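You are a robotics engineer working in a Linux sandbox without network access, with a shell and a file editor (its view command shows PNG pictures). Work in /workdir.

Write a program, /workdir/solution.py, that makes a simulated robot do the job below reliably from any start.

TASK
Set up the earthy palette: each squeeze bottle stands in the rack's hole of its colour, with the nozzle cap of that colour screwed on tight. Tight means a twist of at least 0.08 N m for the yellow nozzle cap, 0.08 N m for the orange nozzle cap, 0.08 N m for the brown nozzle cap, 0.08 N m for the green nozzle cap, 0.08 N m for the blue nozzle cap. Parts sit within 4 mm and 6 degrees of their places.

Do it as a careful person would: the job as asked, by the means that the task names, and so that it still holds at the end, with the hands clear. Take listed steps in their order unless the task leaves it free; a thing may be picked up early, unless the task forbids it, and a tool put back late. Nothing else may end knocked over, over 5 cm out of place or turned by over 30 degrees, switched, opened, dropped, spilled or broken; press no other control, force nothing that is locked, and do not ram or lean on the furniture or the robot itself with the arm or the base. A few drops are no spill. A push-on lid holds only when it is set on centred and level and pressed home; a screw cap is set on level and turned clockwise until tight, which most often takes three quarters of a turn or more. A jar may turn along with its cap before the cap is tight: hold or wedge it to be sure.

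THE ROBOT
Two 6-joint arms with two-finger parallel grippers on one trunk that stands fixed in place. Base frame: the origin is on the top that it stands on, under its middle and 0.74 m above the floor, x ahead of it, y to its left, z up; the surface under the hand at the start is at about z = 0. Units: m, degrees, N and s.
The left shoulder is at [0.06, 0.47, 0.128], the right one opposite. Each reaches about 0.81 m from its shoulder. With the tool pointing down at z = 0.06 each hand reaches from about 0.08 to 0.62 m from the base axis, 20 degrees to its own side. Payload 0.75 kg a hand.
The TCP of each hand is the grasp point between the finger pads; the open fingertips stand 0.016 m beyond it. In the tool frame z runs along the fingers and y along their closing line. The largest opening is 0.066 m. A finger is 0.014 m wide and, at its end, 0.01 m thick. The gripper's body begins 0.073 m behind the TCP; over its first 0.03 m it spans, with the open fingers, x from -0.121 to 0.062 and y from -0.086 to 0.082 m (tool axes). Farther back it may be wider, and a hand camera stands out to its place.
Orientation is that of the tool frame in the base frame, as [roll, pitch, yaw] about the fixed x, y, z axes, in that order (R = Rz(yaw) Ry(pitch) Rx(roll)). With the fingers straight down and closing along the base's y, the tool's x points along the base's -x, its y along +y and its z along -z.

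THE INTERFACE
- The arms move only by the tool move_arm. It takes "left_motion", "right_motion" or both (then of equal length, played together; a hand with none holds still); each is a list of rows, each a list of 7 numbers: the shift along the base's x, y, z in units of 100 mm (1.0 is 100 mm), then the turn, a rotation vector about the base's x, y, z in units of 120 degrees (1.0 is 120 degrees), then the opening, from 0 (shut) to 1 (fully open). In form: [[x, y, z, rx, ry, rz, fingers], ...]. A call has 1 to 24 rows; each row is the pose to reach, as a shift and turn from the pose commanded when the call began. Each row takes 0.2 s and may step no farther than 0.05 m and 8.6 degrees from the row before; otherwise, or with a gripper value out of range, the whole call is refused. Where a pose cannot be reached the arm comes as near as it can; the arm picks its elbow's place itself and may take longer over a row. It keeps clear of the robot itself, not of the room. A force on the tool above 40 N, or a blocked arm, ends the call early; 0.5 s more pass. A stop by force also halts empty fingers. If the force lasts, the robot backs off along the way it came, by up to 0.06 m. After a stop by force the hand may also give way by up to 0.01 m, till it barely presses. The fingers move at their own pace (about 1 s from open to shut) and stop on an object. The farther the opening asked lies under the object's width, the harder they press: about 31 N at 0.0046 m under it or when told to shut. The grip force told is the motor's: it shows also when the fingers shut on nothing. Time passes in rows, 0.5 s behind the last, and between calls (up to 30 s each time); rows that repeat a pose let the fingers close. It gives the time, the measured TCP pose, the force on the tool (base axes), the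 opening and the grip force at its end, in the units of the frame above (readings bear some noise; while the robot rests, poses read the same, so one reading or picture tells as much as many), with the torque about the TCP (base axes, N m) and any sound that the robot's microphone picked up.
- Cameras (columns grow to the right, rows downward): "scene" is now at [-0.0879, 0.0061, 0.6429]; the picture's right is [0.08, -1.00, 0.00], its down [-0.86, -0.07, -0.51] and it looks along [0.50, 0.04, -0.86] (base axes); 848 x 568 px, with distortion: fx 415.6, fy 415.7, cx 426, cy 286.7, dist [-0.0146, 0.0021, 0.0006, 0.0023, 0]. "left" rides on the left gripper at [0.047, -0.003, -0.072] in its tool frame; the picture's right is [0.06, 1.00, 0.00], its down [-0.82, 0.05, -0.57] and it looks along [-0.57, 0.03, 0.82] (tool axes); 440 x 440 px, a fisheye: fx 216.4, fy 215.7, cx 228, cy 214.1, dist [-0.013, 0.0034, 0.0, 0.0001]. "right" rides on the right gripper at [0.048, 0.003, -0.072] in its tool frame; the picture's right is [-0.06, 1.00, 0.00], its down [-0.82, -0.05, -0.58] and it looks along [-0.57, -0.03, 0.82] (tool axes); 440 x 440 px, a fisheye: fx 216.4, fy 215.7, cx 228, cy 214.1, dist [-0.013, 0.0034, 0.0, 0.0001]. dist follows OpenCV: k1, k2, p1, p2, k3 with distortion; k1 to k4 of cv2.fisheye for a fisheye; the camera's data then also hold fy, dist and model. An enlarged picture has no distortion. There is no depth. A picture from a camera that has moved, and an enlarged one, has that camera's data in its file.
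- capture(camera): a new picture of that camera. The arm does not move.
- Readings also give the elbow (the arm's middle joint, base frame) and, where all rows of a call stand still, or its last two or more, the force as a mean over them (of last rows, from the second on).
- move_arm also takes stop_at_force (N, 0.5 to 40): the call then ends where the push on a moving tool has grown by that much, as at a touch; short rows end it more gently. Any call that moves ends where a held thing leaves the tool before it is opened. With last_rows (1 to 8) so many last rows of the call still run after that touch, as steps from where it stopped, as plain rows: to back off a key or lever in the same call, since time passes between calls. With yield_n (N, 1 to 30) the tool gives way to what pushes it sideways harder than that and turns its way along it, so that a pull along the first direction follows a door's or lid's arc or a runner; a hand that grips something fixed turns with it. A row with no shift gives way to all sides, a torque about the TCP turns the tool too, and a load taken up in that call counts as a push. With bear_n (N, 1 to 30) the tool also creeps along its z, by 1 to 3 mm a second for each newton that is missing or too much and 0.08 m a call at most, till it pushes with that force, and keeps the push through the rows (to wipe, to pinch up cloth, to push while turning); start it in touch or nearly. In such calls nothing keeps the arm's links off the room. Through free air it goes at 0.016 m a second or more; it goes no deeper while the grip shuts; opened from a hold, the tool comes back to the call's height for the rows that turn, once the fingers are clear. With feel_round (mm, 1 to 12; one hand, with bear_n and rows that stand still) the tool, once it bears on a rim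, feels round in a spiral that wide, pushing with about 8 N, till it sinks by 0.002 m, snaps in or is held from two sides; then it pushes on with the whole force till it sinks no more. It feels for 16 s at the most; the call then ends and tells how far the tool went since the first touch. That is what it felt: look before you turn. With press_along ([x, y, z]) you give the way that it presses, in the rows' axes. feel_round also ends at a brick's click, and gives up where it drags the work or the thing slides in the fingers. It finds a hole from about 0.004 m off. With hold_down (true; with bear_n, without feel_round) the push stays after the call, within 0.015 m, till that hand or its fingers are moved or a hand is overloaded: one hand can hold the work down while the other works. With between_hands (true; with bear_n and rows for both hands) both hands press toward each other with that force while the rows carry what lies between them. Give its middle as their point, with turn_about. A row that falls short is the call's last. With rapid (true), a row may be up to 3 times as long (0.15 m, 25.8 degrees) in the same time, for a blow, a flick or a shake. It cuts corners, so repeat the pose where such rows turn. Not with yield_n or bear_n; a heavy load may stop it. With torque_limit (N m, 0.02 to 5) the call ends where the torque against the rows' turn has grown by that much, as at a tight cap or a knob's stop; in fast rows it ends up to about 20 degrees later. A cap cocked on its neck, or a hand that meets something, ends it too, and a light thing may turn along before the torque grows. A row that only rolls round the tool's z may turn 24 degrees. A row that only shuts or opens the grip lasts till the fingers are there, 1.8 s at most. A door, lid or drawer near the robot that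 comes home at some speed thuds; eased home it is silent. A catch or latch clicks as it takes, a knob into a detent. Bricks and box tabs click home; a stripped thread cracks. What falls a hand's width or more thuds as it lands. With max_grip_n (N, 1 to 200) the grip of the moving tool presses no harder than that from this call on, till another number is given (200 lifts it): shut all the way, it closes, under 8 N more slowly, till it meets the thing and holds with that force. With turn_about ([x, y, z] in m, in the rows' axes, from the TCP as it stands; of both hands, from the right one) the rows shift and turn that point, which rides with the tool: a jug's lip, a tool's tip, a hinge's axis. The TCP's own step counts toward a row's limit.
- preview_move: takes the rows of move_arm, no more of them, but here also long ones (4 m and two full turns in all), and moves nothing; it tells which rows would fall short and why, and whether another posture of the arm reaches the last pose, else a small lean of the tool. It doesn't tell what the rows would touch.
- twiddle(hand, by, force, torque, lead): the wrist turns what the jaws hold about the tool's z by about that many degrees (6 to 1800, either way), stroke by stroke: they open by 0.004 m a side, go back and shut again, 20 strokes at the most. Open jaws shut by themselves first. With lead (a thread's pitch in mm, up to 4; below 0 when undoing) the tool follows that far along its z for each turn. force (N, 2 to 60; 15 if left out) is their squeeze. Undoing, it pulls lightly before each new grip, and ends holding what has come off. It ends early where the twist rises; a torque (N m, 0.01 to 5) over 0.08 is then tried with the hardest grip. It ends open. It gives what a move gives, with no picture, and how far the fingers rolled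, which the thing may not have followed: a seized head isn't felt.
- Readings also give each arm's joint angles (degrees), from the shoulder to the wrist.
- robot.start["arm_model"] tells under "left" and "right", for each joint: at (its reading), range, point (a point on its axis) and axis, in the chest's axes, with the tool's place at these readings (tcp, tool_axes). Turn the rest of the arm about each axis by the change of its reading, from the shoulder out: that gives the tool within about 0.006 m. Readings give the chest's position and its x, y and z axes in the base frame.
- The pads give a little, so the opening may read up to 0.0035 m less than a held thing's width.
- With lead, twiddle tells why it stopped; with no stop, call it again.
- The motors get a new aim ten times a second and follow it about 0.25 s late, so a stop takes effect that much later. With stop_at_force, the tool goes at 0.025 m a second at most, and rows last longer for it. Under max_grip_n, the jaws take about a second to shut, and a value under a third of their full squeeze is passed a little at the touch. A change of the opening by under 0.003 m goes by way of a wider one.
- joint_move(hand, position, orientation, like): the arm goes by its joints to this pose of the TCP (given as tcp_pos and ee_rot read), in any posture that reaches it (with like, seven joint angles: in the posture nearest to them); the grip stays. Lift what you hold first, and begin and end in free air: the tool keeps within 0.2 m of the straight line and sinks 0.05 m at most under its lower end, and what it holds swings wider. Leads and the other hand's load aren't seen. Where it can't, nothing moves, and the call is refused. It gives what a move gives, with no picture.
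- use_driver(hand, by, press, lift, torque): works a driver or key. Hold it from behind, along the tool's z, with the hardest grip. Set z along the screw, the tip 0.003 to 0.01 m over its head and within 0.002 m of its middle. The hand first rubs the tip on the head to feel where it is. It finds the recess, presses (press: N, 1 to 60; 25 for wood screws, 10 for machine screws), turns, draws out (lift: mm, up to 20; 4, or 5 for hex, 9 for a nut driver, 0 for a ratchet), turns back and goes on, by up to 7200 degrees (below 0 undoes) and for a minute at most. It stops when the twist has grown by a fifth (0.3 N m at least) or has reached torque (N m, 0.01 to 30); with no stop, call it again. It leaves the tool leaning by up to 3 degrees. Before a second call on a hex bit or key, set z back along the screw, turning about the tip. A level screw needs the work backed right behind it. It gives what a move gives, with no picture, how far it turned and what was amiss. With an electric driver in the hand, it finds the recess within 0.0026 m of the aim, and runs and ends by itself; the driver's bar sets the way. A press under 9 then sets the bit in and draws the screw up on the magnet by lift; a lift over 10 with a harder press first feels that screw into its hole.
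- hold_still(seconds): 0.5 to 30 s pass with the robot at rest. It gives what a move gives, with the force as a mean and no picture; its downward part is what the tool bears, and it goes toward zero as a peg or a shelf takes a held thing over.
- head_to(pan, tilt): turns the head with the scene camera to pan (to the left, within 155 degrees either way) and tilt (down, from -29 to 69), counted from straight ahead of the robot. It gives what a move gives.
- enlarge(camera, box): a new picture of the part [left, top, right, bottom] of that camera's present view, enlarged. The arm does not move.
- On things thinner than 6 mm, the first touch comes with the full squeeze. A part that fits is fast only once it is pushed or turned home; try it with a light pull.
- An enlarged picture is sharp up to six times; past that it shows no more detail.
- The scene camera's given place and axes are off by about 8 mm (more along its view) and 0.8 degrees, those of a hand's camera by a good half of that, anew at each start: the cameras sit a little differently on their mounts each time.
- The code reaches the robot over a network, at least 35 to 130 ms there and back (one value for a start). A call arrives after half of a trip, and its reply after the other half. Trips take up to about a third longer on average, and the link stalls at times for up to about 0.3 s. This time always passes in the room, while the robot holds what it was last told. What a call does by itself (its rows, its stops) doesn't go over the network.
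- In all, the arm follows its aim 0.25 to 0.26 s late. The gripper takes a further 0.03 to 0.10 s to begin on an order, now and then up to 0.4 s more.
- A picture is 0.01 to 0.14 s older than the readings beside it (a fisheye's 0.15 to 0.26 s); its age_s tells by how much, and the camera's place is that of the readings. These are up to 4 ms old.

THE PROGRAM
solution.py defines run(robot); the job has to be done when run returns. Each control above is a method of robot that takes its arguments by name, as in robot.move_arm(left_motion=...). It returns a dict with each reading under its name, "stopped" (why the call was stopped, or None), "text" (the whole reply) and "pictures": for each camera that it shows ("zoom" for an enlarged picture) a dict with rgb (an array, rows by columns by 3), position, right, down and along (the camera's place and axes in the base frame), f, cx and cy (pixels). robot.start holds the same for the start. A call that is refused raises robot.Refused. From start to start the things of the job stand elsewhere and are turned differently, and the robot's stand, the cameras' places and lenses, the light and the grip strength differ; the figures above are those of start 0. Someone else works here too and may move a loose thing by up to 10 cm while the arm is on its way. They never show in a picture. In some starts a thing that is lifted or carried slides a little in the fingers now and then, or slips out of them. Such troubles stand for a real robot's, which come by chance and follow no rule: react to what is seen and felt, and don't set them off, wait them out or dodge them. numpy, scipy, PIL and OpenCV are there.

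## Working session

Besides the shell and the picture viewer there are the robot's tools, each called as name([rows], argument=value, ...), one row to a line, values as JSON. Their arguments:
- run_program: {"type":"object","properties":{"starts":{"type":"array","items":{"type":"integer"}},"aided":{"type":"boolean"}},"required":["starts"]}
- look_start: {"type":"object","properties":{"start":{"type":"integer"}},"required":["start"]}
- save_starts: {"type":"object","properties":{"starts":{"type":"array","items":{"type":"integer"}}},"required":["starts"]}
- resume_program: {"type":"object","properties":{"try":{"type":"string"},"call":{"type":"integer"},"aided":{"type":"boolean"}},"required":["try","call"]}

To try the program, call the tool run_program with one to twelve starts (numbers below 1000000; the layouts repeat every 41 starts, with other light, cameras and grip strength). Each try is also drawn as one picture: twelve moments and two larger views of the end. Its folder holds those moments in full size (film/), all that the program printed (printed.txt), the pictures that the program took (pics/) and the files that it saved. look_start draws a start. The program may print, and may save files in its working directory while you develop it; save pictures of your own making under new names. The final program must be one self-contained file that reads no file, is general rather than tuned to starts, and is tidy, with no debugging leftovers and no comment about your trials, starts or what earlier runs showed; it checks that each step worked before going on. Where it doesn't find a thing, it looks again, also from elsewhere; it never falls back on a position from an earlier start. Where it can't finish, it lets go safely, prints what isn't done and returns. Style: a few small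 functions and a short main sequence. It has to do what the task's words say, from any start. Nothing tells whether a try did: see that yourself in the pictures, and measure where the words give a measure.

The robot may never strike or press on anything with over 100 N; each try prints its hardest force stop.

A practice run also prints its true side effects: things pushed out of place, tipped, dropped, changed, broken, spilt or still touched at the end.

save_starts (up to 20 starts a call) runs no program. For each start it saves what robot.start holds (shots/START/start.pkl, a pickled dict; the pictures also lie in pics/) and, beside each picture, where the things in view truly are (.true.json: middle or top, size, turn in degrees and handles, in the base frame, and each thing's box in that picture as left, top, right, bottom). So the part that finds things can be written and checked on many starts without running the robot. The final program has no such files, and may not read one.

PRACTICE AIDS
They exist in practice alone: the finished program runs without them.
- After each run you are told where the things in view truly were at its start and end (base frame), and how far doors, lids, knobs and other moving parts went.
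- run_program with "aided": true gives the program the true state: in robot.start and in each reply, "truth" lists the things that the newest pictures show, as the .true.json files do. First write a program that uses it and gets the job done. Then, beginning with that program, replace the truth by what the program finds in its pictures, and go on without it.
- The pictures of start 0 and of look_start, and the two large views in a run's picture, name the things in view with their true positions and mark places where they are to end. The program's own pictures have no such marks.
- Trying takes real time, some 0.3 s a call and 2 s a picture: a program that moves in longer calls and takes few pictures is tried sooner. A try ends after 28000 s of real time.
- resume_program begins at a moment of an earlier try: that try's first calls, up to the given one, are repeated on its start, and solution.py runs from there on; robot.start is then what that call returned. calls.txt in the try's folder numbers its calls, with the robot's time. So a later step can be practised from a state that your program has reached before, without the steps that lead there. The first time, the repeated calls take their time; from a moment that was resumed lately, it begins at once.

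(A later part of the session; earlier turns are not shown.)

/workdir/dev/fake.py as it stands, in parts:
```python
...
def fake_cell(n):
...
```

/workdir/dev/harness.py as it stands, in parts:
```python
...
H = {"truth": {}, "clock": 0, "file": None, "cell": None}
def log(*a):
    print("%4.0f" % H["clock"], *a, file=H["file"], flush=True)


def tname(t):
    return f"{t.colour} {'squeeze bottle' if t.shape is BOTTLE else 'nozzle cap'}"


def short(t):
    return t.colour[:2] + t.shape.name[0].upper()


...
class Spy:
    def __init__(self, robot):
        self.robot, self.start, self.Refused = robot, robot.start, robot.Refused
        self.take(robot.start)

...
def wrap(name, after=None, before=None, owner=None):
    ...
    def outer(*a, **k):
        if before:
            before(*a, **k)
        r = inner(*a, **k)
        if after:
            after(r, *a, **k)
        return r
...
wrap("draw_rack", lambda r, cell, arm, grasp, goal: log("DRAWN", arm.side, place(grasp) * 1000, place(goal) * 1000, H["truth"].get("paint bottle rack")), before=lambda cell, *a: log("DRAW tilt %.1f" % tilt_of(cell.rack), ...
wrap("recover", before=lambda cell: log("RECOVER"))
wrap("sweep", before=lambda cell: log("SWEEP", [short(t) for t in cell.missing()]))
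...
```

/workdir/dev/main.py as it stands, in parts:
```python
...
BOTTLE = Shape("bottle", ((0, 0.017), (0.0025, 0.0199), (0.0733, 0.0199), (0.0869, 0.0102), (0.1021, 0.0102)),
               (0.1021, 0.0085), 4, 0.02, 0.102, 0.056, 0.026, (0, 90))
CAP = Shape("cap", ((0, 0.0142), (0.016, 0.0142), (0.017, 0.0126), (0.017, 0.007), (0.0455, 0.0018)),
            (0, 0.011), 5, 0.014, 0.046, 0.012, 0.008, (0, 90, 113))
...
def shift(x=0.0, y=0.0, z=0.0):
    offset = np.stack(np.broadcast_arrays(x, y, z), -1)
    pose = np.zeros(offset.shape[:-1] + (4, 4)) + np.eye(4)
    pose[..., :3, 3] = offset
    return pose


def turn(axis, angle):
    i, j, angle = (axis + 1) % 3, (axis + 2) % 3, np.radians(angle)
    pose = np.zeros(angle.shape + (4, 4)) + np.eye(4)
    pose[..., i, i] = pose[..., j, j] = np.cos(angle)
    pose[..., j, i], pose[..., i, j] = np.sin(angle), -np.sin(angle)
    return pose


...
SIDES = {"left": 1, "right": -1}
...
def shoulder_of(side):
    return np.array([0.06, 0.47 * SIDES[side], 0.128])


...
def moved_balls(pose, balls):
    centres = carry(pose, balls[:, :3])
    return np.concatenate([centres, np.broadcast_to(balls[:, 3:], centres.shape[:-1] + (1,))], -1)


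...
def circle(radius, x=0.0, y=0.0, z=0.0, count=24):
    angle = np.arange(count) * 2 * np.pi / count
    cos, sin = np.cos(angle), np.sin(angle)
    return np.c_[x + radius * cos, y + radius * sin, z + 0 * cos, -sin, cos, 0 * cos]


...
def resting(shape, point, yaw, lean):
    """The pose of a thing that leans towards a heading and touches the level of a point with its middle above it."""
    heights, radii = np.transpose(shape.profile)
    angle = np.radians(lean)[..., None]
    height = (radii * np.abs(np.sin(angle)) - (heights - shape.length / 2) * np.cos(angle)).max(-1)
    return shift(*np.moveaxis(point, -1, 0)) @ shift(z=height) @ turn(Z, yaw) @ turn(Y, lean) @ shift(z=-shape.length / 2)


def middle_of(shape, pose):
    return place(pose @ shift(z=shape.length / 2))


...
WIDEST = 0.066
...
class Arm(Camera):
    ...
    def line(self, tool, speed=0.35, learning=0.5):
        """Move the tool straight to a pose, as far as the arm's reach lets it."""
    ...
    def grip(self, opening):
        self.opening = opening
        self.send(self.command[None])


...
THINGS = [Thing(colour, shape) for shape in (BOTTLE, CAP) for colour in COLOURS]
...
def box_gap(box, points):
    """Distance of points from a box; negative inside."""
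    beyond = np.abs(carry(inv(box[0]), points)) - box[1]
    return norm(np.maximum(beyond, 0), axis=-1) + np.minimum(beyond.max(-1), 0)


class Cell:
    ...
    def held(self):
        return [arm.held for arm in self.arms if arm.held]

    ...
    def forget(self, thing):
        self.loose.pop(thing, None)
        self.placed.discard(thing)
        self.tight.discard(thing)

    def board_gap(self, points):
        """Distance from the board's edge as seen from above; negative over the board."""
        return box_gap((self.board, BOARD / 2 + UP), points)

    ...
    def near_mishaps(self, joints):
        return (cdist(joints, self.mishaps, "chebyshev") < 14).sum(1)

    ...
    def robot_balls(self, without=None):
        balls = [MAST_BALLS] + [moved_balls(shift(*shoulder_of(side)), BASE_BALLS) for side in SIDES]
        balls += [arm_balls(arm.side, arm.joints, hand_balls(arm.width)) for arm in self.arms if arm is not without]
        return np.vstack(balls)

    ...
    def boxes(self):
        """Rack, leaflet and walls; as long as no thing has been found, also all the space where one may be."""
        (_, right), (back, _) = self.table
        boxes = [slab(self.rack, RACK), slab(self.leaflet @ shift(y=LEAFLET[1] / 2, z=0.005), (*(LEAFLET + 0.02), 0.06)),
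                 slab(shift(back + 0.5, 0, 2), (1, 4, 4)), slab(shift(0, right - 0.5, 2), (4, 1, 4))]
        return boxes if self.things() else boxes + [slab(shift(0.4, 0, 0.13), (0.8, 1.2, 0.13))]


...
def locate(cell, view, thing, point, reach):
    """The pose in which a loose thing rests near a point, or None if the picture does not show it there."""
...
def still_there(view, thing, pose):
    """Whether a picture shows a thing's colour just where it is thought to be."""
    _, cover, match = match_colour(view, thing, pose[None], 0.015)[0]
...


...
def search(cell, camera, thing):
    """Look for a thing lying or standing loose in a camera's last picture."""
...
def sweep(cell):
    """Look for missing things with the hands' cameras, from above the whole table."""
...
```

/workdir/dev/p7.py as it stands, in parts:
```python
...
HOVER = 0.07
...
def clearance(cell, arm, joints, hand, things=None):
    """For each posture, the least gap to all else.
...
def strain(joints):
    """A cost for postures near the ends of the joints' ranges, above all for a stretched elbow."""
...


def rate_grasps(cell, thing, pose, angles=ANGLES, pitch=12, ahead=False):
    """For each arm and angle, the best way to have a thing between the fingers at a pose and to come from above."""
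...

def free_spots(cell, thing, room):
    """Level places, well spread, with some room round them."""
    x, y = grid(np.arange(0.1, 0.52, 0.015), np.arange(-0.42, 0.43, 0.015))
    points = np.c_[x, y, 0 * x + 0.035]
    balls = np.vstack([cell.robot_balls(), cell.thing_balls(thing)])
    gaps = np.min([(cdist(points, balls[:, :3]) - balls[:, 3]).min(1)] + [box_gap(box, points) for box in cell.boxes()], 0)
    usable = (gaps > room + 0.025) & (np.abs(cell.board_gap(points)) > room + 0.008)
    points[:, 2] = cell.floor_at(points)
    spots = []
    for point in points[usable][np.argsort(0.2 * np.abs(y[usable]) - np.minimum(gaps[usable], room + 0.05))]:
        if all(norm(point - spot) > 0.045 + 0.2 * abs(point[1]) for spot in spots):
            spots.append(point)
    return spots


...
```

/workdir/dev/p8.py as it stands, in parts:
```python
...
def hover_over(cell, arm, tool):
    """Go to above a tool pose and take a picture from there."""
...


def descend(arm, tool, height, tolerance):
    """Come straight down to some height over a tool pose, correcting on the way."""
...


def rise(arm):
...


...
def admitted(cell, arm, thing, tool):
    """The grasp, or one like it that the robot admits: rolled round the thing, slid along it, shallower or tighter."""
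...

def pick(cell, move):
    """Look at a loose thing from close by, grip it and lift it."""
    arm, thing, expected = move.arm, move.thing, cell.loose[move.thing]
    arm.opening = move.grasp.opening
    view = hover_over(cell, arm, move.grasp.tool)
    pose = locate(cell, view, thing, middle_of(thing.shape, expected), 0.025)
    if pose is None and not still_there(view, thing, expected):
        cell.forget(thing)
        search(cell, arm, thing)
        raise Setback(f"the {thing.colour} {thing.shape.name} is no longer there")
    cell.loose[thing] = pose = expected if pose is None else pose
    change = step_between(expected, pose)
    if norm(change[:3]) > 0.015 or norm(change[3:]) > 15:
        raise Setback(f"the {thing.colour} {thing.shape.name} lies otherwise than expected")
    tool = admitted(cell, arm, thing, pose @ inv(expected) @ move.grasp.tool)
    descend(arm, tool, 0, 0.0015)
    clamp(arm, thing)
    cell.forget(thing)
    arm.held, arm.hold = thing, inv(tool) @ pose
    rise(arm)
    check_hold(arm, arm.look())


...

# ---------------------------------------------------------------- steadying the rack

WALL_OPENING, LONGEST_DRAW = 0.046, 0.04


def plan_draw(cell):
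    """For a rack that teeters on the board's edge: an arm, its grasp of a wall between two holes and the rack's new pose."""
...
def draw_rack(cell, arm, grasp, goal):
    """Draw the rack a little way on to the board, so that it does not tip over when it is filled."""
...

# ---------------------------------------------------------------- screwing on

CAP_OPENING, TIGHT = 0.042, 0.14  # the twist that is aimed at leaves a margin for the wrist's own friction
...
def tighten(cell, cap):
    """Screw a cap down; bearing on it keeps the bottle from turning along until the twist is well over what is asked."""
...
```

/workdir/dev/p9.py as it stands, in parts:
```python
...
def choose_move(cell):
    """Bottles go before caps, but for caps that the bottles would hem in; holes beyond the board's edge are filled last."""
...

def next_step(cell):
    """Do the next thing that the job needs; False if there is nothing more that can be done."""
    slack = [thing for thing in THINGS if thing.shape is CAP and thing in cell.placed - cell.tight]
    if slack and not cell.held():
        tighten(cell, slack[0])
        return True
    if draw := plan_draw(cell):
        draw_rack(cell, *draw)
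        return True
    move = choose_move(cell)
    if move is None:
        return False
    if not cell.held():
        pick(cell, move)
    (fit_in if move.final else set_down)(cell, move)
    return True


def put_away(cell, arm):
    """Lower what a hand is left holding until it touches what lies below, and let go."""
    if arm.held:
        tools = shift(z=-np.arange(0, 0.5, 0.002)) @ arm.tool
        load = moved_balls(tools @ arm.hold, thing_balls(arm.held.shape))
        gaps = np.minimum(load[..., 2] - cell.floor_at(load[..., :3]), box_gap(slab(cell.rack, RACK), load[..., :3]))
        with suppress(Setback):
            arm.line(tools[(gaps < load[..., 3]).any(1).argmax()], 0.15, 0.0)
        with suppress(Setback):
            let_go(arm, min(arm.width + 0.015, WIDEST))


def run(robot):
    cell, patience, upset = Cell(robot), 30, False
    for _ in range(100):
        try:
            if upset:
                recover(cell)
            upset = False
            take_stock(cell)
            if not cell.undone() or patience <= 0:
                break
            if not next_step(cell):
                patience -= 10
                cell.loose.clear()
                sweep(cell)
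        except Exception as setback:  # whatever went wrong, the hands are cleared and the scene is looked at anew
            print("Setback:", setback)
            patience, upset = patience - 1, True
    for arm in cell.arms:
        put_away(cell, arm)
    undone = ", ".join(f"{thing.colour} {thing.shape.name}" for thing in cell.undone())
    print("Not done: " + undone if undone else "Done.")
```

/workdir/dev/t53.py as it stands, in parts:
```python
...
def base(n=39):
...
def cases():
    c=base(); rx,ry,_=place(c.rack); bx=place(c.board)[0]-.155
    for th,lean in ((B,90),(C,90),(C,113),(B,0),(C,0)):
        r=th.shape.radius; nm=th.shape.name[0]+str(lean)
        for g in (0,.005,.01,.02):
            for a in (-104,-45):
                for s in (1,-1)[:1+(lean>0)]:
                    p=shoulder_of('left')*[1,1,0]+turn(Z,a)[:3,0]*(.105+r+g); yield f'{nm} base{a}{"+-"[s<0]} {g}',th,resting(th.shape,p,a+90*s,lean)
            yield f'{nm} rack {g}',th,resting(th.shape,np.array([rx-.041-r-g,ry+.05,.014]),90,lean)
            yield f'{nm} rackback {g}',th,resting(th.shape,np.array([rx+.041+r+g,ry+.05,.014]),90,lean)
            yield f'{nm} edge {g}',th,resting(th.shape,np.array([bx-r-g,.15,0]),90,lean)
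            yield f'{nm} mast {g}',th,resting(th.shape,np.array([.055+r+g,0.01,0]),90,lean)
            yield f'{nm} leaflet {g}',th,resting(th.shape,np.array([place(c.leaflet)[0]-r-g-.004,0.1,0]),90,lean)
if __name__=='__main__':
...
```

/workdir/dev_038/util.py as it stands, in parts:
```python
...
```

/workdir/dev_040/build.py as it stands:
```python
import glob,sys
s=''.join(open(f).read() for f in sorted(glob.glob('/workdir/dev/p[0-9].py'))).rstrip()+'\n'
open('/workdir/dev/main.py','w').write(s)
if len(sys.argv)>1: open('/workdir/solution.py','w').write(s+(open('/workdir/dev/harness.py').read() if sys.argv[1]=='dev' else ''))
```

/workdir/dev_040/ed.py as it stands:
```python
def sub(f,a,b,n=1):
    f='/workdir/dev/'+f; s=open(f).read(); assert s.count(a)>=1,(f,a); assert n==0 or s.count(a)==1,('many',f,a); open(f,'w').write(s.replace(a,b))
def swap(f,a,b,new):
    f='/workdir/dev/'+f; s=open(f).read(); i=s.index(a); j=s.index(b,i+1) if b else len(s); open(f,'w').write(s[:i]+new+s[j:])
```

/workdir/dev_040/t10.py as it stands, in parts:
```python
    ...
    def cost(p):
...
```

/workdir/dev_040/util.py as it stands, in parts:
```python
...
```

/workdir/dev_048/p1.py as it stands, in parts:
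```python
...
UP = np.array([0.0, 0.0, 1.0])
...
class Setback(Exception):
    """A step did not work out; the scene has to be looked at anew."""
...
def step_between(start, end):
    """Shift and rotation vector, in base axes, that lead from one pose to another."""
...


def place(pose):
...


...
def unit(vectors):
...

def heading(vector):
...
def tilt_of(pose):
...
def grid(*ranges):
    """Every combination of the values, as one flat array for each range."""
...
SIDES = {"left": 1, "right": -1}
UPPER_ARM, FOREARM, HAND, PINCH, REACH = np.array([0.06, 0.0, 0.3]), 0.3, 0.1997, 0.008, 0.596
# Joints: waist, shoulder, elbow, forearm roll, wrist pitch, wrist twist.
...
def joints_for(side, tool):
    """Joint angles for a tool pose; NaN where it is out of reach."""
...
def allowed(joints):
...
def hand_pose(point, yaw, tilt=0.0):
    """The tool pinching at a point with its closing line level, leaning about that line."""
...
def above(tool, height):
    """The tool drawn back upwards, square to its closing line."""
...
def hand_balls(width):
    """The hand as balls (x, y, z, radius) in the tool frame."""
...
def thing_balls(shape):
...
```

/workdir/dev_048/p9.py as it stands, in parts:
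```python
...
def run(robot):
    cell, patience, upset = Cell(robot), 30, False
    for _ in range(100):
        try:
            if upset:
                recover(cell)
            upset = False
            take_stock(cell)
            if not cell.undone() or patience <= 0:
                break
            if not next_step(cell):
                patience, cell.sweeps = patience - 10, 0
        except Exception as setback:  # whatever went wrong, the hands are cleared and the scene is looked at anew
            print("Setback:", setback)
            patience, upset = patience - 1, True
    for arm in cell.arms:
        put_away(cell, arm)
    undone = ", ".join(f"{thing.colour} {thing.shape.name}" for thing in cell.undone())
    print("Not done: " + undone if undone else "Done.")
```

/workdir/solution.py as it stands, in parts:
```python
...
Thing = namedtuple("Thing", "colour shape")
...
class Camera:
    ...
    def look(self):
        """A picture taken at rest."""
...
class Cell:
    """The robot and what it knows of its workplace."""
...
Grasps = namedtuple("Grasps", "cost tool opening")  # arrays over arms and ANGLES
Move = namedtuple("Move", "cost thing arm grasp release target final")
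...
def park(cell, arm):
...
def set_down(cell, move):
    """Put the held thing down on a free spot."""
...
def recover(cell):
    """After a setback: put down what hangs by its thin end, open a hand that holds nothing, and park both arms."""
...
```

```bash
cd /workdir/dev; cat > t51.py <<'E'
from fake import *
G=[];M=[];Bs=[];Far=[]
for n in range(41):
    c,T,st=fake_cell(n)
    if 'palette leaflet' not in T: continue
    lf=T['palette leaflet']; box=(shift(*lf['centre']),np.array([.0965,.21,1]))
    for k,t in T.items():
        if 'squeeze' in k or 'nozzle' in k:
            p=np.array(t['centre']); r=t['size'][0]/2; tag=(n,k[:2]+k.split()[1][0],t['tilt'])
            G.append((round((box_gap(box,p[None])[0]-r)*1000),*tag)); M.append((round(norm(p[:2])*1000),*tag))
            d=min(norm((p-shoulder_of(s))[:2]) for s in SIDES); Bs.append((round(d*1000),*tag))
print(sorted(G)[:14]); print(sorted(M)[:8]); print(sorted(Bs)[:10]); print(sorted(Bs)[-8:])
c,T,st=fake_cell(39); print(c.leaflet, T['palette leaflet'])
E
OMP_NUM_THREADS=1 python t51.py; grep -h "^ *[0-9]*   rack" /workdir/runs/04[4-7]*/log.txt | sed 's/.*leaflet//' | cut -c1-28 | head -40 | tr '\n' ' '
```

```text
[(22, 6, 'grn', 0), (24, 5, 'brn', 0), (27, 15, 'yen', 0), (29, 16, 'yes', 0), (31, 29, 'bln', 0), (32, 5, 'yes', 0), (32, 39, 'grn', 0), (33, 11, 'orn', 0), (35, 24, 'ors', 0), (35, 26, 'orn', 0), (36, 16, 'orn', 0), (37, 38, 'orn', 0), (39, 15, 'brn', 0), (40, 24, 'grn', 0)]
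[(102, 18, 'ors', 90), (105, 32, 'ors', 90), (122, 5, 'brs', 0), (122, 17, 'brn', 113), (123, 10, 'bls', 90), (138, 40, 'ors', 0), (141, 33, 'bls', 90), (149, 13, 'brs', 90)]
[(137, 38, 'grn', 113), (140, 4, 'bls', 0), (141, 17, 'grs', 90), (150, 23, 'yes', 90), (154, 15, 'grs', 0), (155, 26, 'ors', 0), (162, 2, 'brs', 0), (169, 10, 'grn', 0), (174, 38, 'ors', 90), (175, 34, 'grn', 113)]
[(585, 39, 'grn', 0), (586, 11, 'orn', 0), (586, 31, 'brn', 0), (588, 37, 'bln', 0), (594, 30, 'bls', 0), (595, 6, 'grn', 0), (600, 39, 'brs', 0), (602, 33, 'yen', 0)]
[[ 0.    0.47 -0.88  0.54]
 [-1.    0.   -0.    0.05]
 [ 0.    0.88  0.47  0.  ]
 [ 0.    0.    0.    1.  ]] {'name': 'palette leaflet', 'centre': [0.637, 0.051, 0.133], 'size': [0.42, 0.193, 0.265], 'yaw': -90.0, 'tilt': 0, 'foot_top_z': [0.0, 0.265], 'box': [44, 223, 293, 398]}
 [ -87.9  -10.4 -133. ] tabl  [ -84.    -0.5 -133. ] tabl  [ -84.2   -0.  -133. ] tabl  [ -85.5    0.9 -133. ] tabl  [ -86.1   -3.7 -133. ] tabl  [ -90.8   -4.7 -133. ] tabl  [ -89.9   -1.4 -133. ] tabl  [ -87.7   -2.  -133. ] tabl  [ -86.9   -0.5 -133. ] tabl  [-103.    -0.7 -133. ] tabl  [ -93.5    5.1 -133. ] tabl  [ -82.1    4.4 -133. ] tabl  [ -83.9   -1.2 -133. ] tabl  [ -89.1   -6.  -133. ] tabl  [ -84.7    3.  -133. ] tabl  [ -84.6   -4.  -133. ] tabl  [ -88.2   -5.8 -133. ] tabl  [ -83.2    6.5 -133. ] tabl  [ -89.7   -1.2 -133. ] tabl  [ -89.1   -2.  -133. ] tabl  [ -86.3   -2.  -133. ] tabl  [ -91.6    3.4 -133. ] tabl  [ -92.8   -1.8 -133. ] tabl  [ -84.4    2.3 -133. ] tabl  [ -94.5    1.7 -133. ] tabl  [ -93.7   -2.4 -133. ] tabl  [ -88.6   -8.1 -133. ] tabl  [ -92.4   -6.4 -133. ] tabl  [ -80.2    2.4 -133. ] tabl  [ -93.1   -3.6 -133. ] tabl  [ -86.6    0.3 -133. ] tabl  [ -80.4    1.8 -133. ] tabl  [ -90.4   -3.1 -133. ] tabl 
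```

```bash
cd /workdir/dev; cat > e19.py <<'E'
from ed import *
sub('p9.py','''                patience -= 10
                cell.loose.clear()
                sweep(cell)
''','''                patience, cell.sweeps = patience - 10, 0
''')
swap('p7.py','def free_spots(','    points[:, 2] = cell.floor_at','''def room_at(cell, thing, points):
    """How far points are from all but a thing; the step of the board's edge needs less room than the rest."""
    balls = np.vstack([cell.robot_balls(), cell.thing_balls(thing)])
    gaps = [(cdist(points, balls[:, :3]) - balls[:, 3]).min(1), np.abs(cell.board_gap(points)) + 0.017]
    return np.min(gaps + [box_gap(box, points) for box in cell.boxes()], 0)


def free_spots(cell, thing, room):
    """Level places, well spread, with some room round them."""
    x, y = grid(np.arange(0.1, 0.52, 0.015), np.arange(-0.42, 0.43, 0.015))
    points = np.c_[x, y, 0 * x + 0.035]
    gaps = room_at(cell, thing, points)
    usable = gaps > room + 0.025
''')
sub('p8.py','''# ---------------------------------------------------------------- steadying the rack

WALL_OPENING, LONGEST_DRAW = 0.046, 0.04
''','''# ---------------------------------------------------------------- making things easier

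WALL_OPENING, LONGEST_DRAW, RAKE = 0.046, 0.04, 0.05
''')
sub('p8.py','''# ---------------------------------------------------------------- screwing on
''','''def plan_rake(cell, thing):
    """For a thing that cannot be gripped: an arm, a pose with its shut fingertips behind it, and a way into the open."""
    shape, pose, options = thing.shape, cell.loose[thing], []
    waist, ways = place(pose @ shift(z=0.6 * shape.pinch)), circle(RAKE, count=12)[:, :3]
    back, height, yaw, tilt = grid((0.5, 0.8, 1.1, 1.5), (0, 0.5, 0.75), np.arange(0, 360, 30), np.arange(-40, 41, 20))
    for rank, way in enumerate(ways[np.argsort(-room_at(cell, thing, waist + ways / 2))[:3]]):
        tips = waist + shape.radius * (np.outer(height, UP) - np.outer(back, unit(way)))
        tools = hand_pose(tips, yaw, tilt) @ shift(z=PINCH - FINGERTIP)
        for arm in cell.arms:
            joints = joints_for(arm.side, np.array([above(tools, HOVER), tools, shift(*way) @ tools]))
            usable = np.flatnonzero(allowed(joints).all(0))
            for postures, things in zip(joints, (None, None, cell.thing_balls(thing))):
                if len(usable):
                    usable = usable[clearance(cell, arm, postures[usable], hand_balls(0), things) > 0]
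            costs = rank + 4 * height + back + (tilt / 45) ** 2 + strain(joints[1]) + 3 * cell.near_mishaps(joints[1])
            options += [(costs[which], arm, tools[which], way) for which in usable]
    return min(options, key=lambda option: option[0])[1:] if options else None


def rake(cell, thing, arm, tool, way):
    """Roll or push a thing away from what it lies against."""
    arm.opening, expected = WIDEST, cell.loose[thing]
    pose = look_closely(cell, arm, thing, tool)
    tool = shift(*(place(pose) - place(expected))) @ tool
    arm.grip(0)
    descend(arm, tool, 0, 0.0015)
    cell.forget(thing)
    arm.line(shift(*way) @ tool, 0.1, 0.0)
    rise(arm)


# ---------------------------------------------------------------- screwing on
''')
sub('p1.py','UPPER_ARM, FOREARM, HAND, PINCH, REACH = np.array([0.06, 0.0, 0.3]), 0.3, 0.1997, 0.008, 0.596','UPPER_ARM, FOREARM, HAND, REACH = np.array([0.06, 0.0, 0.3]), 0.3, 0.1997, 0.596\nPINCH, FINGERTIP = 0.008, 0.016  # beyond the TCP')
swap('p8.py','def pick(','    tool = admitted(','''def look_closely(cell, arm, thing, tool):
    """Go to above a tool pose and find the exact pose of a loose thing, which has to be about where it was."""
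    view, expected = hover_over(cell, arm, tool), cell.loose[thing]
    pose = locate(cell, view, thing, middle_of(thing.shape, expected), 0.025)
    if pose is None and not still_there(view, thing, expected):
        cell.forget(thing)
        search(cell, arm, thing)
        raise Setback(f"the {thing.colour} {thing.shape.name} is no longer there")
    cell.loose[thing] = pose = expected if pose is None else pose
    change = step_between(expected, pose)
    if norm(change[:3]) > 0.015 or norm(change[3:]) > 15:
        raise Setback(f"the {thing.colour} {thing.shape.name} lies otherwise than expected")
    return pose


def pick(cell, move):
    """Grip a loose thing and lift it."""
    arm, thing, expected = move.arm, move.thing, cell.loose[move.thing]
    arm.opening = move.grasp.opening
    pose = look_closely(cell, arm, thing, move.grasp.tool)
''')
E
cp -r /workdir/dev_048 /tmp/x 2>/dev/null; mkdir -p /workdir/dev_051; cp p?.py harness.py /workdir/dev_051/; python e19.py; python build.py; sed -i 's/np.array(\[place(c.leaflet)\[0\]-r-g-.004,0.1,0\])/np.array([place(c.leaflet)[0]-r-g-.004,0.1,.014*(r+g+.004>.026)])/' t53.py; cat > t54.py <<'E'
from t53 import *
for name,th,pose in cases():
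    c=base(); c.loose[th]=pose
    if th is C: c.placed.add(B)
    if np.isfinite(rate_grasps(c,th,pose).cost.min()): continue
    t0=time.time(); r=plan_rake(c,th)
    if r is None: print(name,'NONE'); continue
    arm,tool,way=r; tip=place(tool@shift(z=.016))-place(pose@shift(z=.6*th.shape.pinch))
    c.loose[th]=shift(*way*.4)@pose
    print(name,arm.side,'way %.0f back %.0f up %.0f tilt %.0f  %.1fs'%(heading(way),norm(tip[:2])*1e3,tip[2]*1e3,180-tilt_of(tool),time.time()-t0),'then %.1f'%rate_grasps(c,th,c.loose[th]).cost.min(),flush=True)
E
OMP_NUM_THREADS=1 python t54.py
```

```text
b90 base-104+ 0 NONE
b90 base-104- 0 NONE
b90 base-45+ 0 NONE
b90 base-45- 0 NONE
b90 rack 0 left way 180 back 22 up 15 tilt 20  0.6s then 3.9
b90 rackback 0 NONE
b90 leaflet 0 left way 180 back 22 up 15 tilt 20  0.3s then inf
b90 base-104+ 0.005 NONE
b90 base-104- 0.005 NONE
b90 base-45+ 0.005 NONE
b90 base-45- 0.005 left way -90 back 30 up 15 tilt 40  0.7s then 4.9
b90 rack 0.005 left way 180 back 22 up 15 tilt 20  1.1s then 3.3
b90 rackback 0.005 NONE
c90 base-104+ 0 left way -60 back 21 up 7 tilt 40  0.4s then inf
c90 base-104- 0 left way -150 back 21 up 0 tilt 40  0.3s then inf
c90 base-45+ 0 left way 0 back 15 up 10 tilt 40  0.4s then inf
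c90 base-45- 0 left way -90 back 15 up 10 tilt 40  0.4s then inf
c90 rack 0 NONE
c90 rackback 0 NONE
c90 edge 0 left way 180 back 21 up 0 tilt 0  0.9s then 3.2
c90 mast 0 right way 30 back 15 up 7 tilt 40  0.8s then 8.8
c90 leaflet 0 NONE
c90 base-104+ 0.005 left way -60 back 21 up 7 tilt 40  0.3s then inf
c90 base-104- 0.005 left way -150 back 21 up 0 tilt 40  0.5s then inf
c90 base-45+ 0.005 left way 0 back 15 up 10 tilt 20  0.4s then inf
c90 base-45- 0.005 left way -90 back 15 up 10 tilt 20  0.4s then inf
c90 rack 0.005 left way 150 back 15 up 10 tilt 40  0.6s then 8.8
c90 rackback 0.005 NONE
c90 edge 0.005 left way 180 back 21 up 0 tilt 0  0.7s then 2.2
c90 mast 0.005 right way 30 back 21 up 0 tilt 40  0.7s then 8.1
c90 leaflet 0.005 left way 150 back 21 up 7 tilt 20  0.3s then inf
c90 base-104+ 0.01 left way -60 back 21 up 0 tilt 20  0.3s then 14.3
c90 base-104- 0.01 left way -150 back 21 up 0 tilt 20  0.6s then 14.4
c90 base-45+ 0.01 left way 0 back 21 up 0 tilt 20  0.6s then 14.0
c90 base-45- 0.01 left way -90 back 21 up 0 tilt 20  0.4s then 14.0
c90 rack 0.01 left way 150 back 15 up 11 tilt 20  1.2s then 4.5
c90 rackback 0.01 NONE
c90 base-104+ 0.02 left way -90 back 21 up 7 tilt 20  0.6s then 4.6
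c90 base-104- 0.02 left way -120 back 21 up 0 tilt 20  0.7s then 4.5
c90 base-45+ 0.02 left way -90 back 21 up 0 tilt 20  0.5s then 5.0
c90 base-45- 0.02 left way -90 back 21 up 0 tilt 20  0.6s then 6.5
c90 rackback 0.02 NONE
c113 base-104+ 0 left way -60 back 21 up 7 tilt 40  0.3s then inf
c113 base-104- 0 left way -150 back 15 up 0 tilt 40  0.4s then inf
c113 base-45+ 0 left way 0 back 15 up 7 tilt 40  0.5s then inf
c113 base-45- 0 left way -90 back 15 up 7 tilt 40  0.6s then inf
c113 rack 0 NONE
c113 rackback 0 NONE
c113 edge 0 left way 180 back 21 up 0 tilt 0  1.1s then 3.2
c113 mast 0 right way 30 back 21 up 7 tilt 40  0.7s then 5.6
c113 leaflet 0 NONE
c113 base-104+ 0.005 left way -60 back 21 up 7 tilt 40  0.3s then inf
c113 base-104- 0.005 left way -150 back 15 up 0 tilt 40  0.4s then inf
c113 base-45+ 0.005 left way -30 back 15 up 10 tilt 40  0.5s then inf
c113 base-45- 0.005 left way -90 back 15 up 7 tilt 40  0.5s then inf
c113 rack 0.005 left way 150 back 15 up 10 tilt 40  0.7s then 9.0
c113 rackback 0.005 NONE
c113 edge 0.005 left way 180 back 21 up 0 tilt 0  0.8s then 2.1
c113 mast 0.005 left way -30 back 21 up -0 tilt 40  0.8s then 5.8
c113 leaflet 0.005 left way 180 back 21 up 11 tilt 20  0.2s then inf
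c113 base-104+ 0.01 left way -60 back 21 up 0 tilt 20  0.5s then 13.9
c113 base-104- 0.01 left way -150 back 15 up 0 tilt 40  0.4s then 14.5
c113 base-45+ 0.01 left way 0 back 21 up 0 tilt 20  0.4s then 13.8
c113 base-45- 0.01 left way -90 back 21 up 0 tilt 20  0.4s then 13.8
c113 rack 0.01 left way 150 back 15 up 11 tilt 20  0.6s then 4.8
c113 rackback 0.01 left way 30 back 21 up 11 tilt 40  0.4s then inf
c113 base-104+ 0.02 left way -90 back 21 up 7 tilt 20  0.3s then 4.9
c113 base-104- 0.02 left way -120 back 21 up 0 tilt 20  0.4s then 4.9
c113 base-45+ 0.02 left way -90 back 21 up 0 tilt 20  0.5s then 6.3
c113 base-45- 0.02 left way -90 back 21 up 0 tilt 20  0.6s then 6.4
c113 rackback 0.02 NONE
c0 leaflet 0 NONE
c0 leaflet 0.005 NONE
```

```bash
cd /workdir/dev; cat > e20.py <<'E'
from ed import *
swap('p8.py','def plan_rake(','def rake(','''def plan_rake(cell, thing):
    """For a thing that cannot be gripped: an arm, a pose with its shut fingertips hooked over it, a way into the open."""
    shape, pose, others, options = thing.shape, cell.loose[thing], cell.thing_balls(thing), []
    waist, ways = place(pose @ shift(z=0.6 * shape.pinch)), circle(RAKE, count=12)[:, :3]
    touched = np.vstack([others, moved_balls(pose, thing_balls(shape)) - (0, 0, 0, 0.002)])
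    back, height, yaw, tilt = grid((0.2, 0.5, 0.9, 1.4), (0, 0.5, 0.7, 0.85), np.arange(0, 360, 30), np.arange(-45, 46, 15))
    for rank, way in enumerate(ways[np.argsort(-room_at(cell, thing, waist + ways / 2))[:3]]):
        tips = waist + shape.radius * (np.outer(height, UP) - np.outer(back, unit(way)))
        tools = hand_pose(tips, yaw, tilt) @ shift(z=PINCH - FINGERTIP)
        for arm in cell.arms:
            joints = joints_for(arm.side, np.array([tools, above(tools, HOVER), shift(*way) @ tools]))
            usable = np.flatnonzero(allowed(joints).all(0))
            for postures, things in zip(joints, (touched, touched, others)):
                if len(usable):
                    usable = usable[clearance(cell, arm, postures[usable], hand_balls(0), things) > 0]
            costs = rank + 8 * height + back + (tilt / 45) ** 2 + strain(joints[0]) + 3 * cell.near_mishaps(joints[0])
            options += [(costs[which], arm, tools[which], way) for which in usable]
    return min(options, key=lambda option: option[0])[1:] if options else None


''')
E
python e20.py; python build.py; sed -i 's/for name,th,pose in cases():/for name,th,pose in cases():\n    if "-45" in name or "104-" in name or name.endswith("0.02"): continue/' t54.py; OMP_NUM_THREADS=1 python t54.py
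```

```text
b90 base-104+ 0 NONE
b90 rack 0 left way 180 back 18 up 17 tilt 15  0.8s then 3.9
b90 rackback 0 left way 0 back 28 up 17 tilt 15  0.5s then 4.4
b90 leaflet 0 left way 180 back 28 up 10 tilt 30  0.2s then inf
b90 base-104+ 0.005 left way -90 back 18 up 17 tilt 30  0.3s then 4.4
b90 rack 0.005 left way 180 back 18 up 14 tilt 15  1.1s then 3.3
b90 rackback 0.005 left way 0 back 18 up 14 tilt 15  0.5s then 4.3
c90 base-104+ 0 left way -60 back 20 up -0 tilt 30  0.3s then inf
c90 rack 0 left way 150 back 7 up 12 tilt 15  0.7s then inf
c90 rackback 0 NONE
c90 edge 0 left way 180 back 20 up 0 tilt 0  0.9s then 3.2
c90 mast 0 right way 30 back 13 up 7 tilt 30  1.2s then 8.8
c90 leaflet 0 left way 150 back 20 up 7 tilt 30  0.2s then inf
c90 base-104+ 0.005 left way -60 back 20 up -0 tilt 30  0.3s then inf
c90 rack 0.005 left way 150 back 13 up 10 tilt 15  0.6s then 8.8
c90 rackback 0.005 NONE
c90 edge 0.005 left way 180 back 20 up 0 tilt 0  0.9s then 2.2
c90 mast 0.005 right way 30 back 20 up -0 tilt 30  1.0s then 8.1
c90 leaflet 0.005 NONE
c90 base-104+ 0.01 left way -60 back 20 up -0 tilt 30  0.3s then 14.3
c90 rack 0.01 left way 150 back 20 up 0 tilt 30  0.7s then 4.5
c90 rackback 0.01 left way 30 back 20 up 10 tilt 30  0.5s then inf
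c113 base-104+ 0 left way -60 back 20 up 0 tilt 30  0.3s then inf
c113 rack 0 left way 180 back 3 up 12 tilt 15  0.7s then 12.9
c113 rackback 0 NONE
c113 edge 0 left way 180 back 20 up 0 tilt 0  1.0s then 3.2
c113 mast 0 left way 0 back 3 up 12 tilt 15  1.0s then 5.6
c113 leaflet 0 left way 150 back 20 up 7 tilt 30  0.2s then inf
c113 base-104+ 0.005 left way -60 back 20 up 0 tilt 30  0.3s then inf
c113 rack 0.005 left way 180 back 3 up 12 tilt 15  0.7s then 6.7
c113 rackback 0.005 left way 30 back 13 up 12 tilt 30  0.4s then inf
c113 edge 0.005 left way 180 back 20 up 0 tilt 0  1.0s then 2.1
c113 mast 0.005 left way -30 back 20 up 0 tilt 30  1.0s then 5.8
c113 leaflet 0.005 left way 150 back 20 up 10 tilt 30  0.2s then inf
c113 base-104+ 0.01 left way -60 back 20 up 0 tilt 30  0.3s then 13.9
c113 rack 0.01 left way 150 back 20 up 0 tilt 30  0.7s then 4.8
c113 rackback 0.01 left way 30 back 20 up 7 tilt 30  0.7s then inf
c0 leaflet 0 NONE
c0 leaflet 0.005 NONE
```

```bash
cd /workdir/dev; grep "locate orB" ../runs/051_start531/log.txt | tail -3; cat > t55.py <<'E'
from t53 import *
import main
c=base(); 
for R in (.122,.125,.127,.13,.133):
  for s in (1,-1):
    p=shoulder_of('left')*[1,1,0]+turn(Z,-104)[:3,0]*R; pose=resting(BOTTLE,p,-104+90*s,90); c.loose[B]=pose
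    r=plan_rake(c,B)
    if r is None: print(R,s,'NONE'); continue
    arm,tool,way=r; tip=place(tool@shift(z=.016))-place(pose@shift(z=.6*BOTTLE.pinch))
    print(R,s,'way %.0f back %.0f up %.0f tilt %.0f'%(heading(way),norm(tip[:2])*1e3,tip[2]*1e3,180-tilt_of(tool)),joints_for('left',tool))
p=shoulder_of('left')*[1,1,0]+turn(Z,-104)[:3,0]*.125; pose=resting(BOTTLE,p,-104+90,90); c.loose[B]=pose; waist=place(pose @ shift(z=0.6 * BOTTLE.pinch)); way=turn(Z,-104)[:3,0]
arm=c.arms[0]
for back in (0,.2,.5):
  for yaw in (-104,-14,76,166):
    row=[]
    for tilt in range(-60,61,15):
        t=hand_pose(waist+.02*(.85*UP-back*way),yaw,tilt)@shift(z=-.008); j=joints_for('left',t)
        row.append('%4.0f/%3.0f'%(clearance(c,arm,j[None],hand_balls(0),c.thing_balls(B))[0]*1e3,1e3*(cdist(moved_balls(t,hand_balls(0))[:,:3],(o:=moved_balls(pose,thing_balls(BOTTLE)))[:,:3])-o[:,3]-hand_balls(0)[:,3:]).min()) if allowed(j) else '    -   ')
    print(back,yaw,*row)
E
OMP_NUM_THREADS=1 python t55.py
```

```text
1143   locate orB [-4.3 -0.7 -1.9] tilt 90/90 v079
1184   locate orB NONE v080
1197   locate orB [-3.8 -0.9 -0.9] tilt 91/90 v082
0.122 1 NONE
0.122 -1 NONE
0.125 1 NONE
0.125 -1 NONE
0.127 1 way -120 back 18 up 17 tilt 30 [-100.36  -11.17  145.66   -5.33   75.17   -7.62]
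0.127 -1 way -120 back 18 up 17 tilt 30 [-91.26 -10.24 144.72  -0.65  75.52  -0.93]
0.13 1 way -90 back 18 up 17 tilt 30 [-102.86  -10.71  145.2    -6.61   74.98   -9.46]
0.13 -1 way -90 back 18 up 17 tilt 30 [-93.78 -10.07 144.55  -1.95  75.48  -2.79]
0.133 1 way -90 back 18 up 17 tilt 15 [-106.78  -24.46  151.49   -4.64   67.42  -14.46]
0.133 -1 way -90 back 18 up 17 tilt 30 [-79.51 -11.65 146.14  -9.99  74.29 -14.33]
0 -104     -        -        -     -20/ -3    2/ -2   12/ -3   16/ -5   18/ -6  -99/ -8
0 -14     -        -        -        -     -20/ -3  -20/ -4  -16/ -5  -28/ -7  -99/ -8
0 76     -        -        -        -        -     -74/ -3     -        -        -   
0 166  -35/ -8  -27/ -7  -17/ -5  -19/ -4  -19/ -3     -        -        -        -   
0.2 -104     -        -        -     -23/ -2   -2/ -3    8/ -4   12/ -6   14/ -7  -99/ -8
0.2 -14     -        -        -        -     -24/ -3  -24/ -4  -20/ -5  -29/ -7  -99/ -8
0.2 76     -        -        -        -        -     -74/ -2     -        -        -   
0.2 166  -36/ -8  -28/ -7  -21/ -5  -23/ -4  -23/ -3     -        -        -        -   
0.5 -104     -        -        -     -29/ -1   -7/ -2    2/ -4    6/ -5    8/ -6  -99/ -8
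0.5 -14     -        -        -        -     -29/ -1  -29/ -2  -25/ -4  -30/ -5  -99/ -6
0.5 76     -        -        -        -        -     -74/ -1     -        -        -   
0.5 166  -37/ -6  -28/ -5  -27/ -4  -29/ -2  -29/ -1     -        -        -        -   
```

```bash
cd /workdir/dev; python - <<'E'
from ed import *
sub('p8.py','''    back, height, yaw, tilt = grid((0.2, 0.5, 0.9, 1.4), (0, 0.5, 0.7, 0.85), np.arange(0, 360, 30), np.arange(-45, 46, 15))''','''    back, height, yaw, tilt = grid((0.2, 0.5, 0.9, 1.4), (0, 0.5, 0.7, 0.85, 1), range(0, 360, 30), range(-45, 46, 15))''')
sub('p8.py','''    descend(arm, tool, 0, 0.0015)
    cell.forget(thing)
    arm.line(shift(*way) @ tool, 0.1, 0.0)
''','''    descend(arm, tool, 0.006, 0.0015)
    cell.forget(thing)
    for offset in (-0.001 * UP, way - 0.002 * UP):
        arm.line(shift(*offset) @ tool, 0.1, 0.0)
''')
swap('p9.py','def next_step(','def put_away(','''def next_step(cell):
    """Do the next thing that the job needs; False if there is nothing more that can be done."""
    slack = [thing for thing in THINGS if thing.shape is CAP and thing in cell.placed - cell.tight]
    if slack and not cell.held():
        tighten(cell, slack[0])
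    elif draw := plan_draw(cell):
        draw_rack(cell, *draw)
    elif move := choose_move(cell):
        if not cell.held():
            pick(cell, move)
        (fit_in if move.final else set_down)(cell, move)
    elif not cell.held() and (stuck := next(filter(None, (plan_rake(cell, thing) for thing in cell.loose)), None)):
        rake(cell, *stuck)
    else:
        return False
    return True


''')
sub('p8.py','''    """For a thing that cannot be gripped: an arm, a pose with its shut fingertips hooked over it, a way into the open."""
    shape, pose, others, options = thing.shape, cell.loose[thing], cell.thing_balls(thing), []
''','''    """For a thing that is hard to grip: an arm, a pose with its shut fingertips hooked over it, a way into the open."""
    shape, pose, others, options = thing.shape, cell.loose[thing], cell.thing_balls(thing), []
    if rate_grasps(cell, thing, pose).cost.min() < 8 or len(cell.stops[thing]) > 8:
        return None
''')
sub('p8.py','options += [(costs[which], arm, tools[which], way) for which in usable]','options += [(costs[which], thing, arm, tools[which], way) for which in usable]')
sub('p8.py','''    cell.forget(thing)
    for offset''','''    cell.stops[thing].append(cell.loose.pop(thing))
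    for offset''')
E
python build.py; sed -i 's/arm,tool,way=r/_,arm,tool,way=r/' t54.py t55.py; OMP_NUM_THREADS=1 python t55.py | head -10
```

```text
0.122 1 way -90 back 4 up 20 tilt 15 [-96.65 -27.45 152.82  -9.66  67.06 -31.91]
0.122 -1 way -90 back 4 up 20 tilt 15 [-94.14 -23.83 150.32  -1.15  68.47  -3.58]
0.125 1 way -90 back 4 up 20 tilt 15 [-96.79 -26.73 152.34  -9.71  66.8  -31.98]
0.125 -1 way -90 back 4 up 20 tilt 15 [-85.1  -24.85 151.05  -6.82  67.58 -21.73]
0.127 1 way -90 back 4 up 20 tilt 15 [-96.87 -26.25 152.02  -9.74  66.63 -32.03]
0.127 -1 way -90 back 4 up 20 tilt 15 [-85.32 -24.41 150.74  -6.88  67.43 -21.9 ]
0.13 1 way -90 back 18 up 17 tilt 30 [-102.86  -10.71  145.2    -6.61   74.98   -9.46]
0.13 -1 way -90 back 18 up 17 tilt 30 [-93.78 -10.07 144.55  -1.95  75.48  -2.79]
0.133 1 way -90 back 18 up 17 tilt 15 [-106.78  -24.46  151.49   -4.64   67.42  -14.46]
0.133 -1 way -90 back 18 up 17 tilt 30 [-79.51 -11.65 146.14  -9.99  74.29 -14.33]
```

```bash
cd /workdir/dev; cat > scen.py <<'E'


# ================================================================ SCENARIOS (development only)
def lay(cell, thing, target):
    first, leave = rate_grasps(cell, thing, cell.loose[thing]), rate_grasps(cell, thing, target)
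    totals = first.cost + leave.cost
    slot = np.unravel_index(totals.argmin(), totals.shape)
    log("LAY", short(thing), totals.min())
    move = Move(totals.min(), thing, cell.arms[slot[0]], Grasps(*(p[slot] for p in first)), Grasps(*(p[slot] for p in leave)), target, False)
    if not np.isfinite(move.cost):
        return None
    pick(cell, move)
    set_down(cell, move)
    stock(cell)
    return move.arm


def shove(cell, arm, thing, way):
    pose, best = cell.loose[thing], None
    tip = middle_of(thing.shape, pose) - unit(way) * (thing.shape.radius + 0.012) - 0.003 * UP
    for tilt in (0, 15, -15, 30, -30):
        for yaw in heading(way) + np.array([0, 180, 90, -90]):
            tool = hand_pose(tip, yaw, tilt) @ shift(z=-0.008)
            joints = joints_for(arm.side, np.array([tool, above(tool, HOVER), shift(*(way + 0.005 * unit(way))) @ tool]))
            if best is None and allowed(joints).all() and clearance(cell, arm, joints, hand_balls(0), cell.thing_balls(thing)).min() > 0.002:
                best = tool
    log("SHOVE", short(thing), best is not None)
    if best is not None:
        arm.grip(0)
        hover_over(cell, arm, best)
        descend(arm, best, 0, 0.002)
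        arm.line(shift(*(way + 0.005 * unit(way))) @ best, 0.08, 0.0)
        arm.line(best, 0.2, 0.0)
        rise(arm)
        arm.grip(WIDEST)
        cell.forget(thing)
        stock(cell)
    log("  now", H["truth"].get(tname(thing)))


def scenario(cell):
    rx, ry, _ = place(cell.rack)
    if rx < 0.13:
        arm, grasp, goal = plan_draw(cell)
        draw_rack(cell, arm, grasp, shift(-0.018) @ cell.rack)
        park(cell, arm)
        cell.head.look()
        log("TIPPED?", H["truth"].get("paint bottle rack"))
        Cell.__init__(cell, cell.head.robot)
        return
    out, front = turn(Z, -75)[:3, 0], cell.rack[:3, 1] * -np.sign(cell.rack[0, 1])
    jobs = [(Thing("orange", BOTTLE), shoulder_of("left") * [1, 1, 0] + 0.15 * out, 15, -0.027 * out),
            (Thing("brown", CAP), place(cell.rack) * [1, 1, 0] + [0, 0, 0.014] + 0.09 * front, heading(front) + 90, -0.034 * front),
            (Thing("yellow", CAP), np.array([place(cell.board)[0] - 0.155 - 0.04, -0.2, 0]), 90, np.array([0.026, 0, 0]))]
    for thing, point, yaw, way in jobs:
        try:
            arm = lay(cell, thing, resting(thing.shape, point, yaw, thing.shape.rests[-1])) or lay(cell, thing, resting(thing.shape, point, yaw + 180, thing.shape.rests[-1]))
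            if arm:
                shove(cell, arm, thing, way)
        except Setback:
            recover(cell)
            stock(cell)


stock = take_stock


def take_stock(cell):
    stock(cell)
    if not H.get("staged"):
        H["staged"] = True
        scenario(cell)
        log("STAGED")
        stock(cell)
E
python - <<'E'
from ed import *
sub('harness.py','wrap("recover",','''wrap("rake", lambda r, cell, t, *a: log("RAKED", H["truth"].get(tname(t))), before=lambda cell, t, arm, tool, way: log("RAKE", short(t), arm.side, "way %.0f tilt %.0f" % (heading(way), 180 - tilt_of(tool)), (place(tool @ shift(z=0.016)) - place(cell.loose[t] @ shift(z=0.6 * t.shape.pinch))) * 1000, H["truth"].get(tname(t))))
wrap("recover",''')
E
python build.py dev; cat scen.py >> ../solution.py
```

```text
(no output)
```

run_program(starts=[571,572], aided=true)

```text
start 571: the program ran to its end; ended at 1351 s after 707 calls; force stops 0; side effects: none; picture: runs/052_start571/film.png
truly, at the start (base frame, m): paint bottle rack middle [0.106, 0.151, 0.031], turned -8.0 degrees; yellow squeeze bottle middle [0.34, 0.011, 0.065], turned 131.0 degrees; orange squeeze bottle middle [0.033, 0.298, 0.02], turned -92.0 degrees; brown squeeze bottle middle [0.217, 0.313, 0.065], turned 88.0 degrees; green squeeze bottle middle [0.462, 0.396, 0.02], turned -31.0 degrees; blue squeeze bottle middle [0.363, 0.261, 0.065], turned -158.0 degrees; yellow nozzle cap middle [0.175, -0.213, 0.037], turned 127.0 degrees; orange nozzle cap middle [0.385, -0.254, 0.037], turned -150.0 degrees; brown nozzle cap middle [0.376, -0.159, 0.037], turned -24.0 degrees; green nozzle cap middle [0.197, -0.472, 0.011], turned -42.0 degrees; blue nozzle cap middle [0.273, -0.312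, 0.037], turned -26.0 degrees; palette leaflet middle [0.532, -0.052, 0.133], turned -90.0 degrees; bottle work board middle [0.259, -0.052, 0.007], turned -90.0 degrees
truly, at the end (base frame, m): paint bottle rack middle [0.122, 0.151, 0.031], turned -12.0 degrees; yellow squeeze bottle middle [-0.002, 0.186, 0.073], turned 22.0 degrees; orange squeeze bottle middle [0.062, 0.172, 0.073], turned -109.0 degrees; brown squeeze bottle middle [0.123, 0.158, 0.073], turned 46.0 degrees; green squeeze bottle middle [0.186, 0.144, 0.073], turned -89.0 degrees; blue squeeze bottle middle [0.248, 0.131, 0.073], turned 154.0 degrees; yellow nozzle cap middle [-0.002, 0.186, 0.133], turned 72.0 degrees; orange nozzle cap middle [0.062, 0.172, 0.133], turned -106.0 degrees; brown nozzle cap middle [0.123, 0.158, 0.133], turned 51.0 degrees; green nozzle cap middle [0.186, 0.144, 0.133], turned -50.0 degrees; blue nozzle cap middle [0.248, 0.131, 0.133], turned -37.0 degrees; palette leaflet middle [0.532, -0.052, 0.133], turned -90.0 degrees
Setback: the green bottle is no longer there
Done.

start 572: the program ran to its end; ended at 1090 s after 688 calls; force stops 1, the hardest at 40 N; side effects: none; picture: runs/052_start572/film.png
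truly, at the start (base frame, m): paint bottle rack middle [0.352, 0.048, 0.031], turned -90.0 degrees; yellow squeeze bottle middle [0.429, 0.345, 0.065], turned 61.0 degrees; orange squeeze bottle middle [0.15, 0.306, 0.02], turned -87.0 degrees; brown squeeze bottle middle [0.459, 0.022, 0.065], turned 163.0 degrees; green squeeze bottle middle [0.206, 0.234, 0.065], turned 89.0 degrees; blue squeeze bottle middle [0.462, 0.257, 0.065], turned 34.0 degrees; yellow nozzle cap middle [0.272, -0.265, 0.037], turned -109.0 degrees; orange nozzle cap middle [0.545, -0.232, 0.023], turned 159.0 degrees; brown nozzle cap middle [0.205, -0.036, 0.037], turned 132.0 degrees; green nozzle cap middle [0.495, 0.079, 0.037], turned -167.0 degrees; blue nozzle cap middle [0.367, -0.36, 0.023], turned 78.0 degrees; bottle work board middle [0.359, 0.048, 0.007], turned -90.0 degrees; palette leaflet middle [0.637, 0.051, 0.133], turned -90.0 degrees
truly, at the end (base frame, m): paint bottle rack middle [0.351, 0.05, 0.031], turned -90.0 degrees; yellow squeeze bottle middle [0.358, 0.177, 0.073], turned 1.0 degrees; orange squeeze bottle middle [0.357, 0.114, 0.073], turned 68.0 degrees; brown squeeze bottle middle [0.357, 0.049, 0.073], turned 25.0 degrees; green squeeze bottle middle [0.357, -0.015, 0.073], turned -161.0 degrees; blue squeeze bottle middle [0.357, -0.079, 0.073], turned 68.0 degrees; yellow nozzle cap middle [0.358, 0.177, 0.133], turned -91.0 degrees; orange nozzle cap middle [0.357, 0.114, 0.133], turned -2.0 degrees; brown nozzle cap middle [0.357, 0.049, 0.133], turned 38.0 degrees; green nozzle cap middle [0.357, -0.015, 0.133], turned 172.0 degrees; blue nozzle cap middle [0.357, -0.079, 0.133], turned 35.0 degrees; bottle work board middle [0.359,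 0.048, 0.007], turned -90.0 degrees
Setback: the left arm was stopped: stopped in row 7 (left hand): the held thing left the tool; the commanded pose is now the measured one
Setback: the right arm was stopped: stopped in row 3 (right hand): the force on the tool passed its limit at 40 N (the readings are from after the stop); the commanded pose is now the measured one
Setback: the right arm was stopped: out of reach
Done.
```

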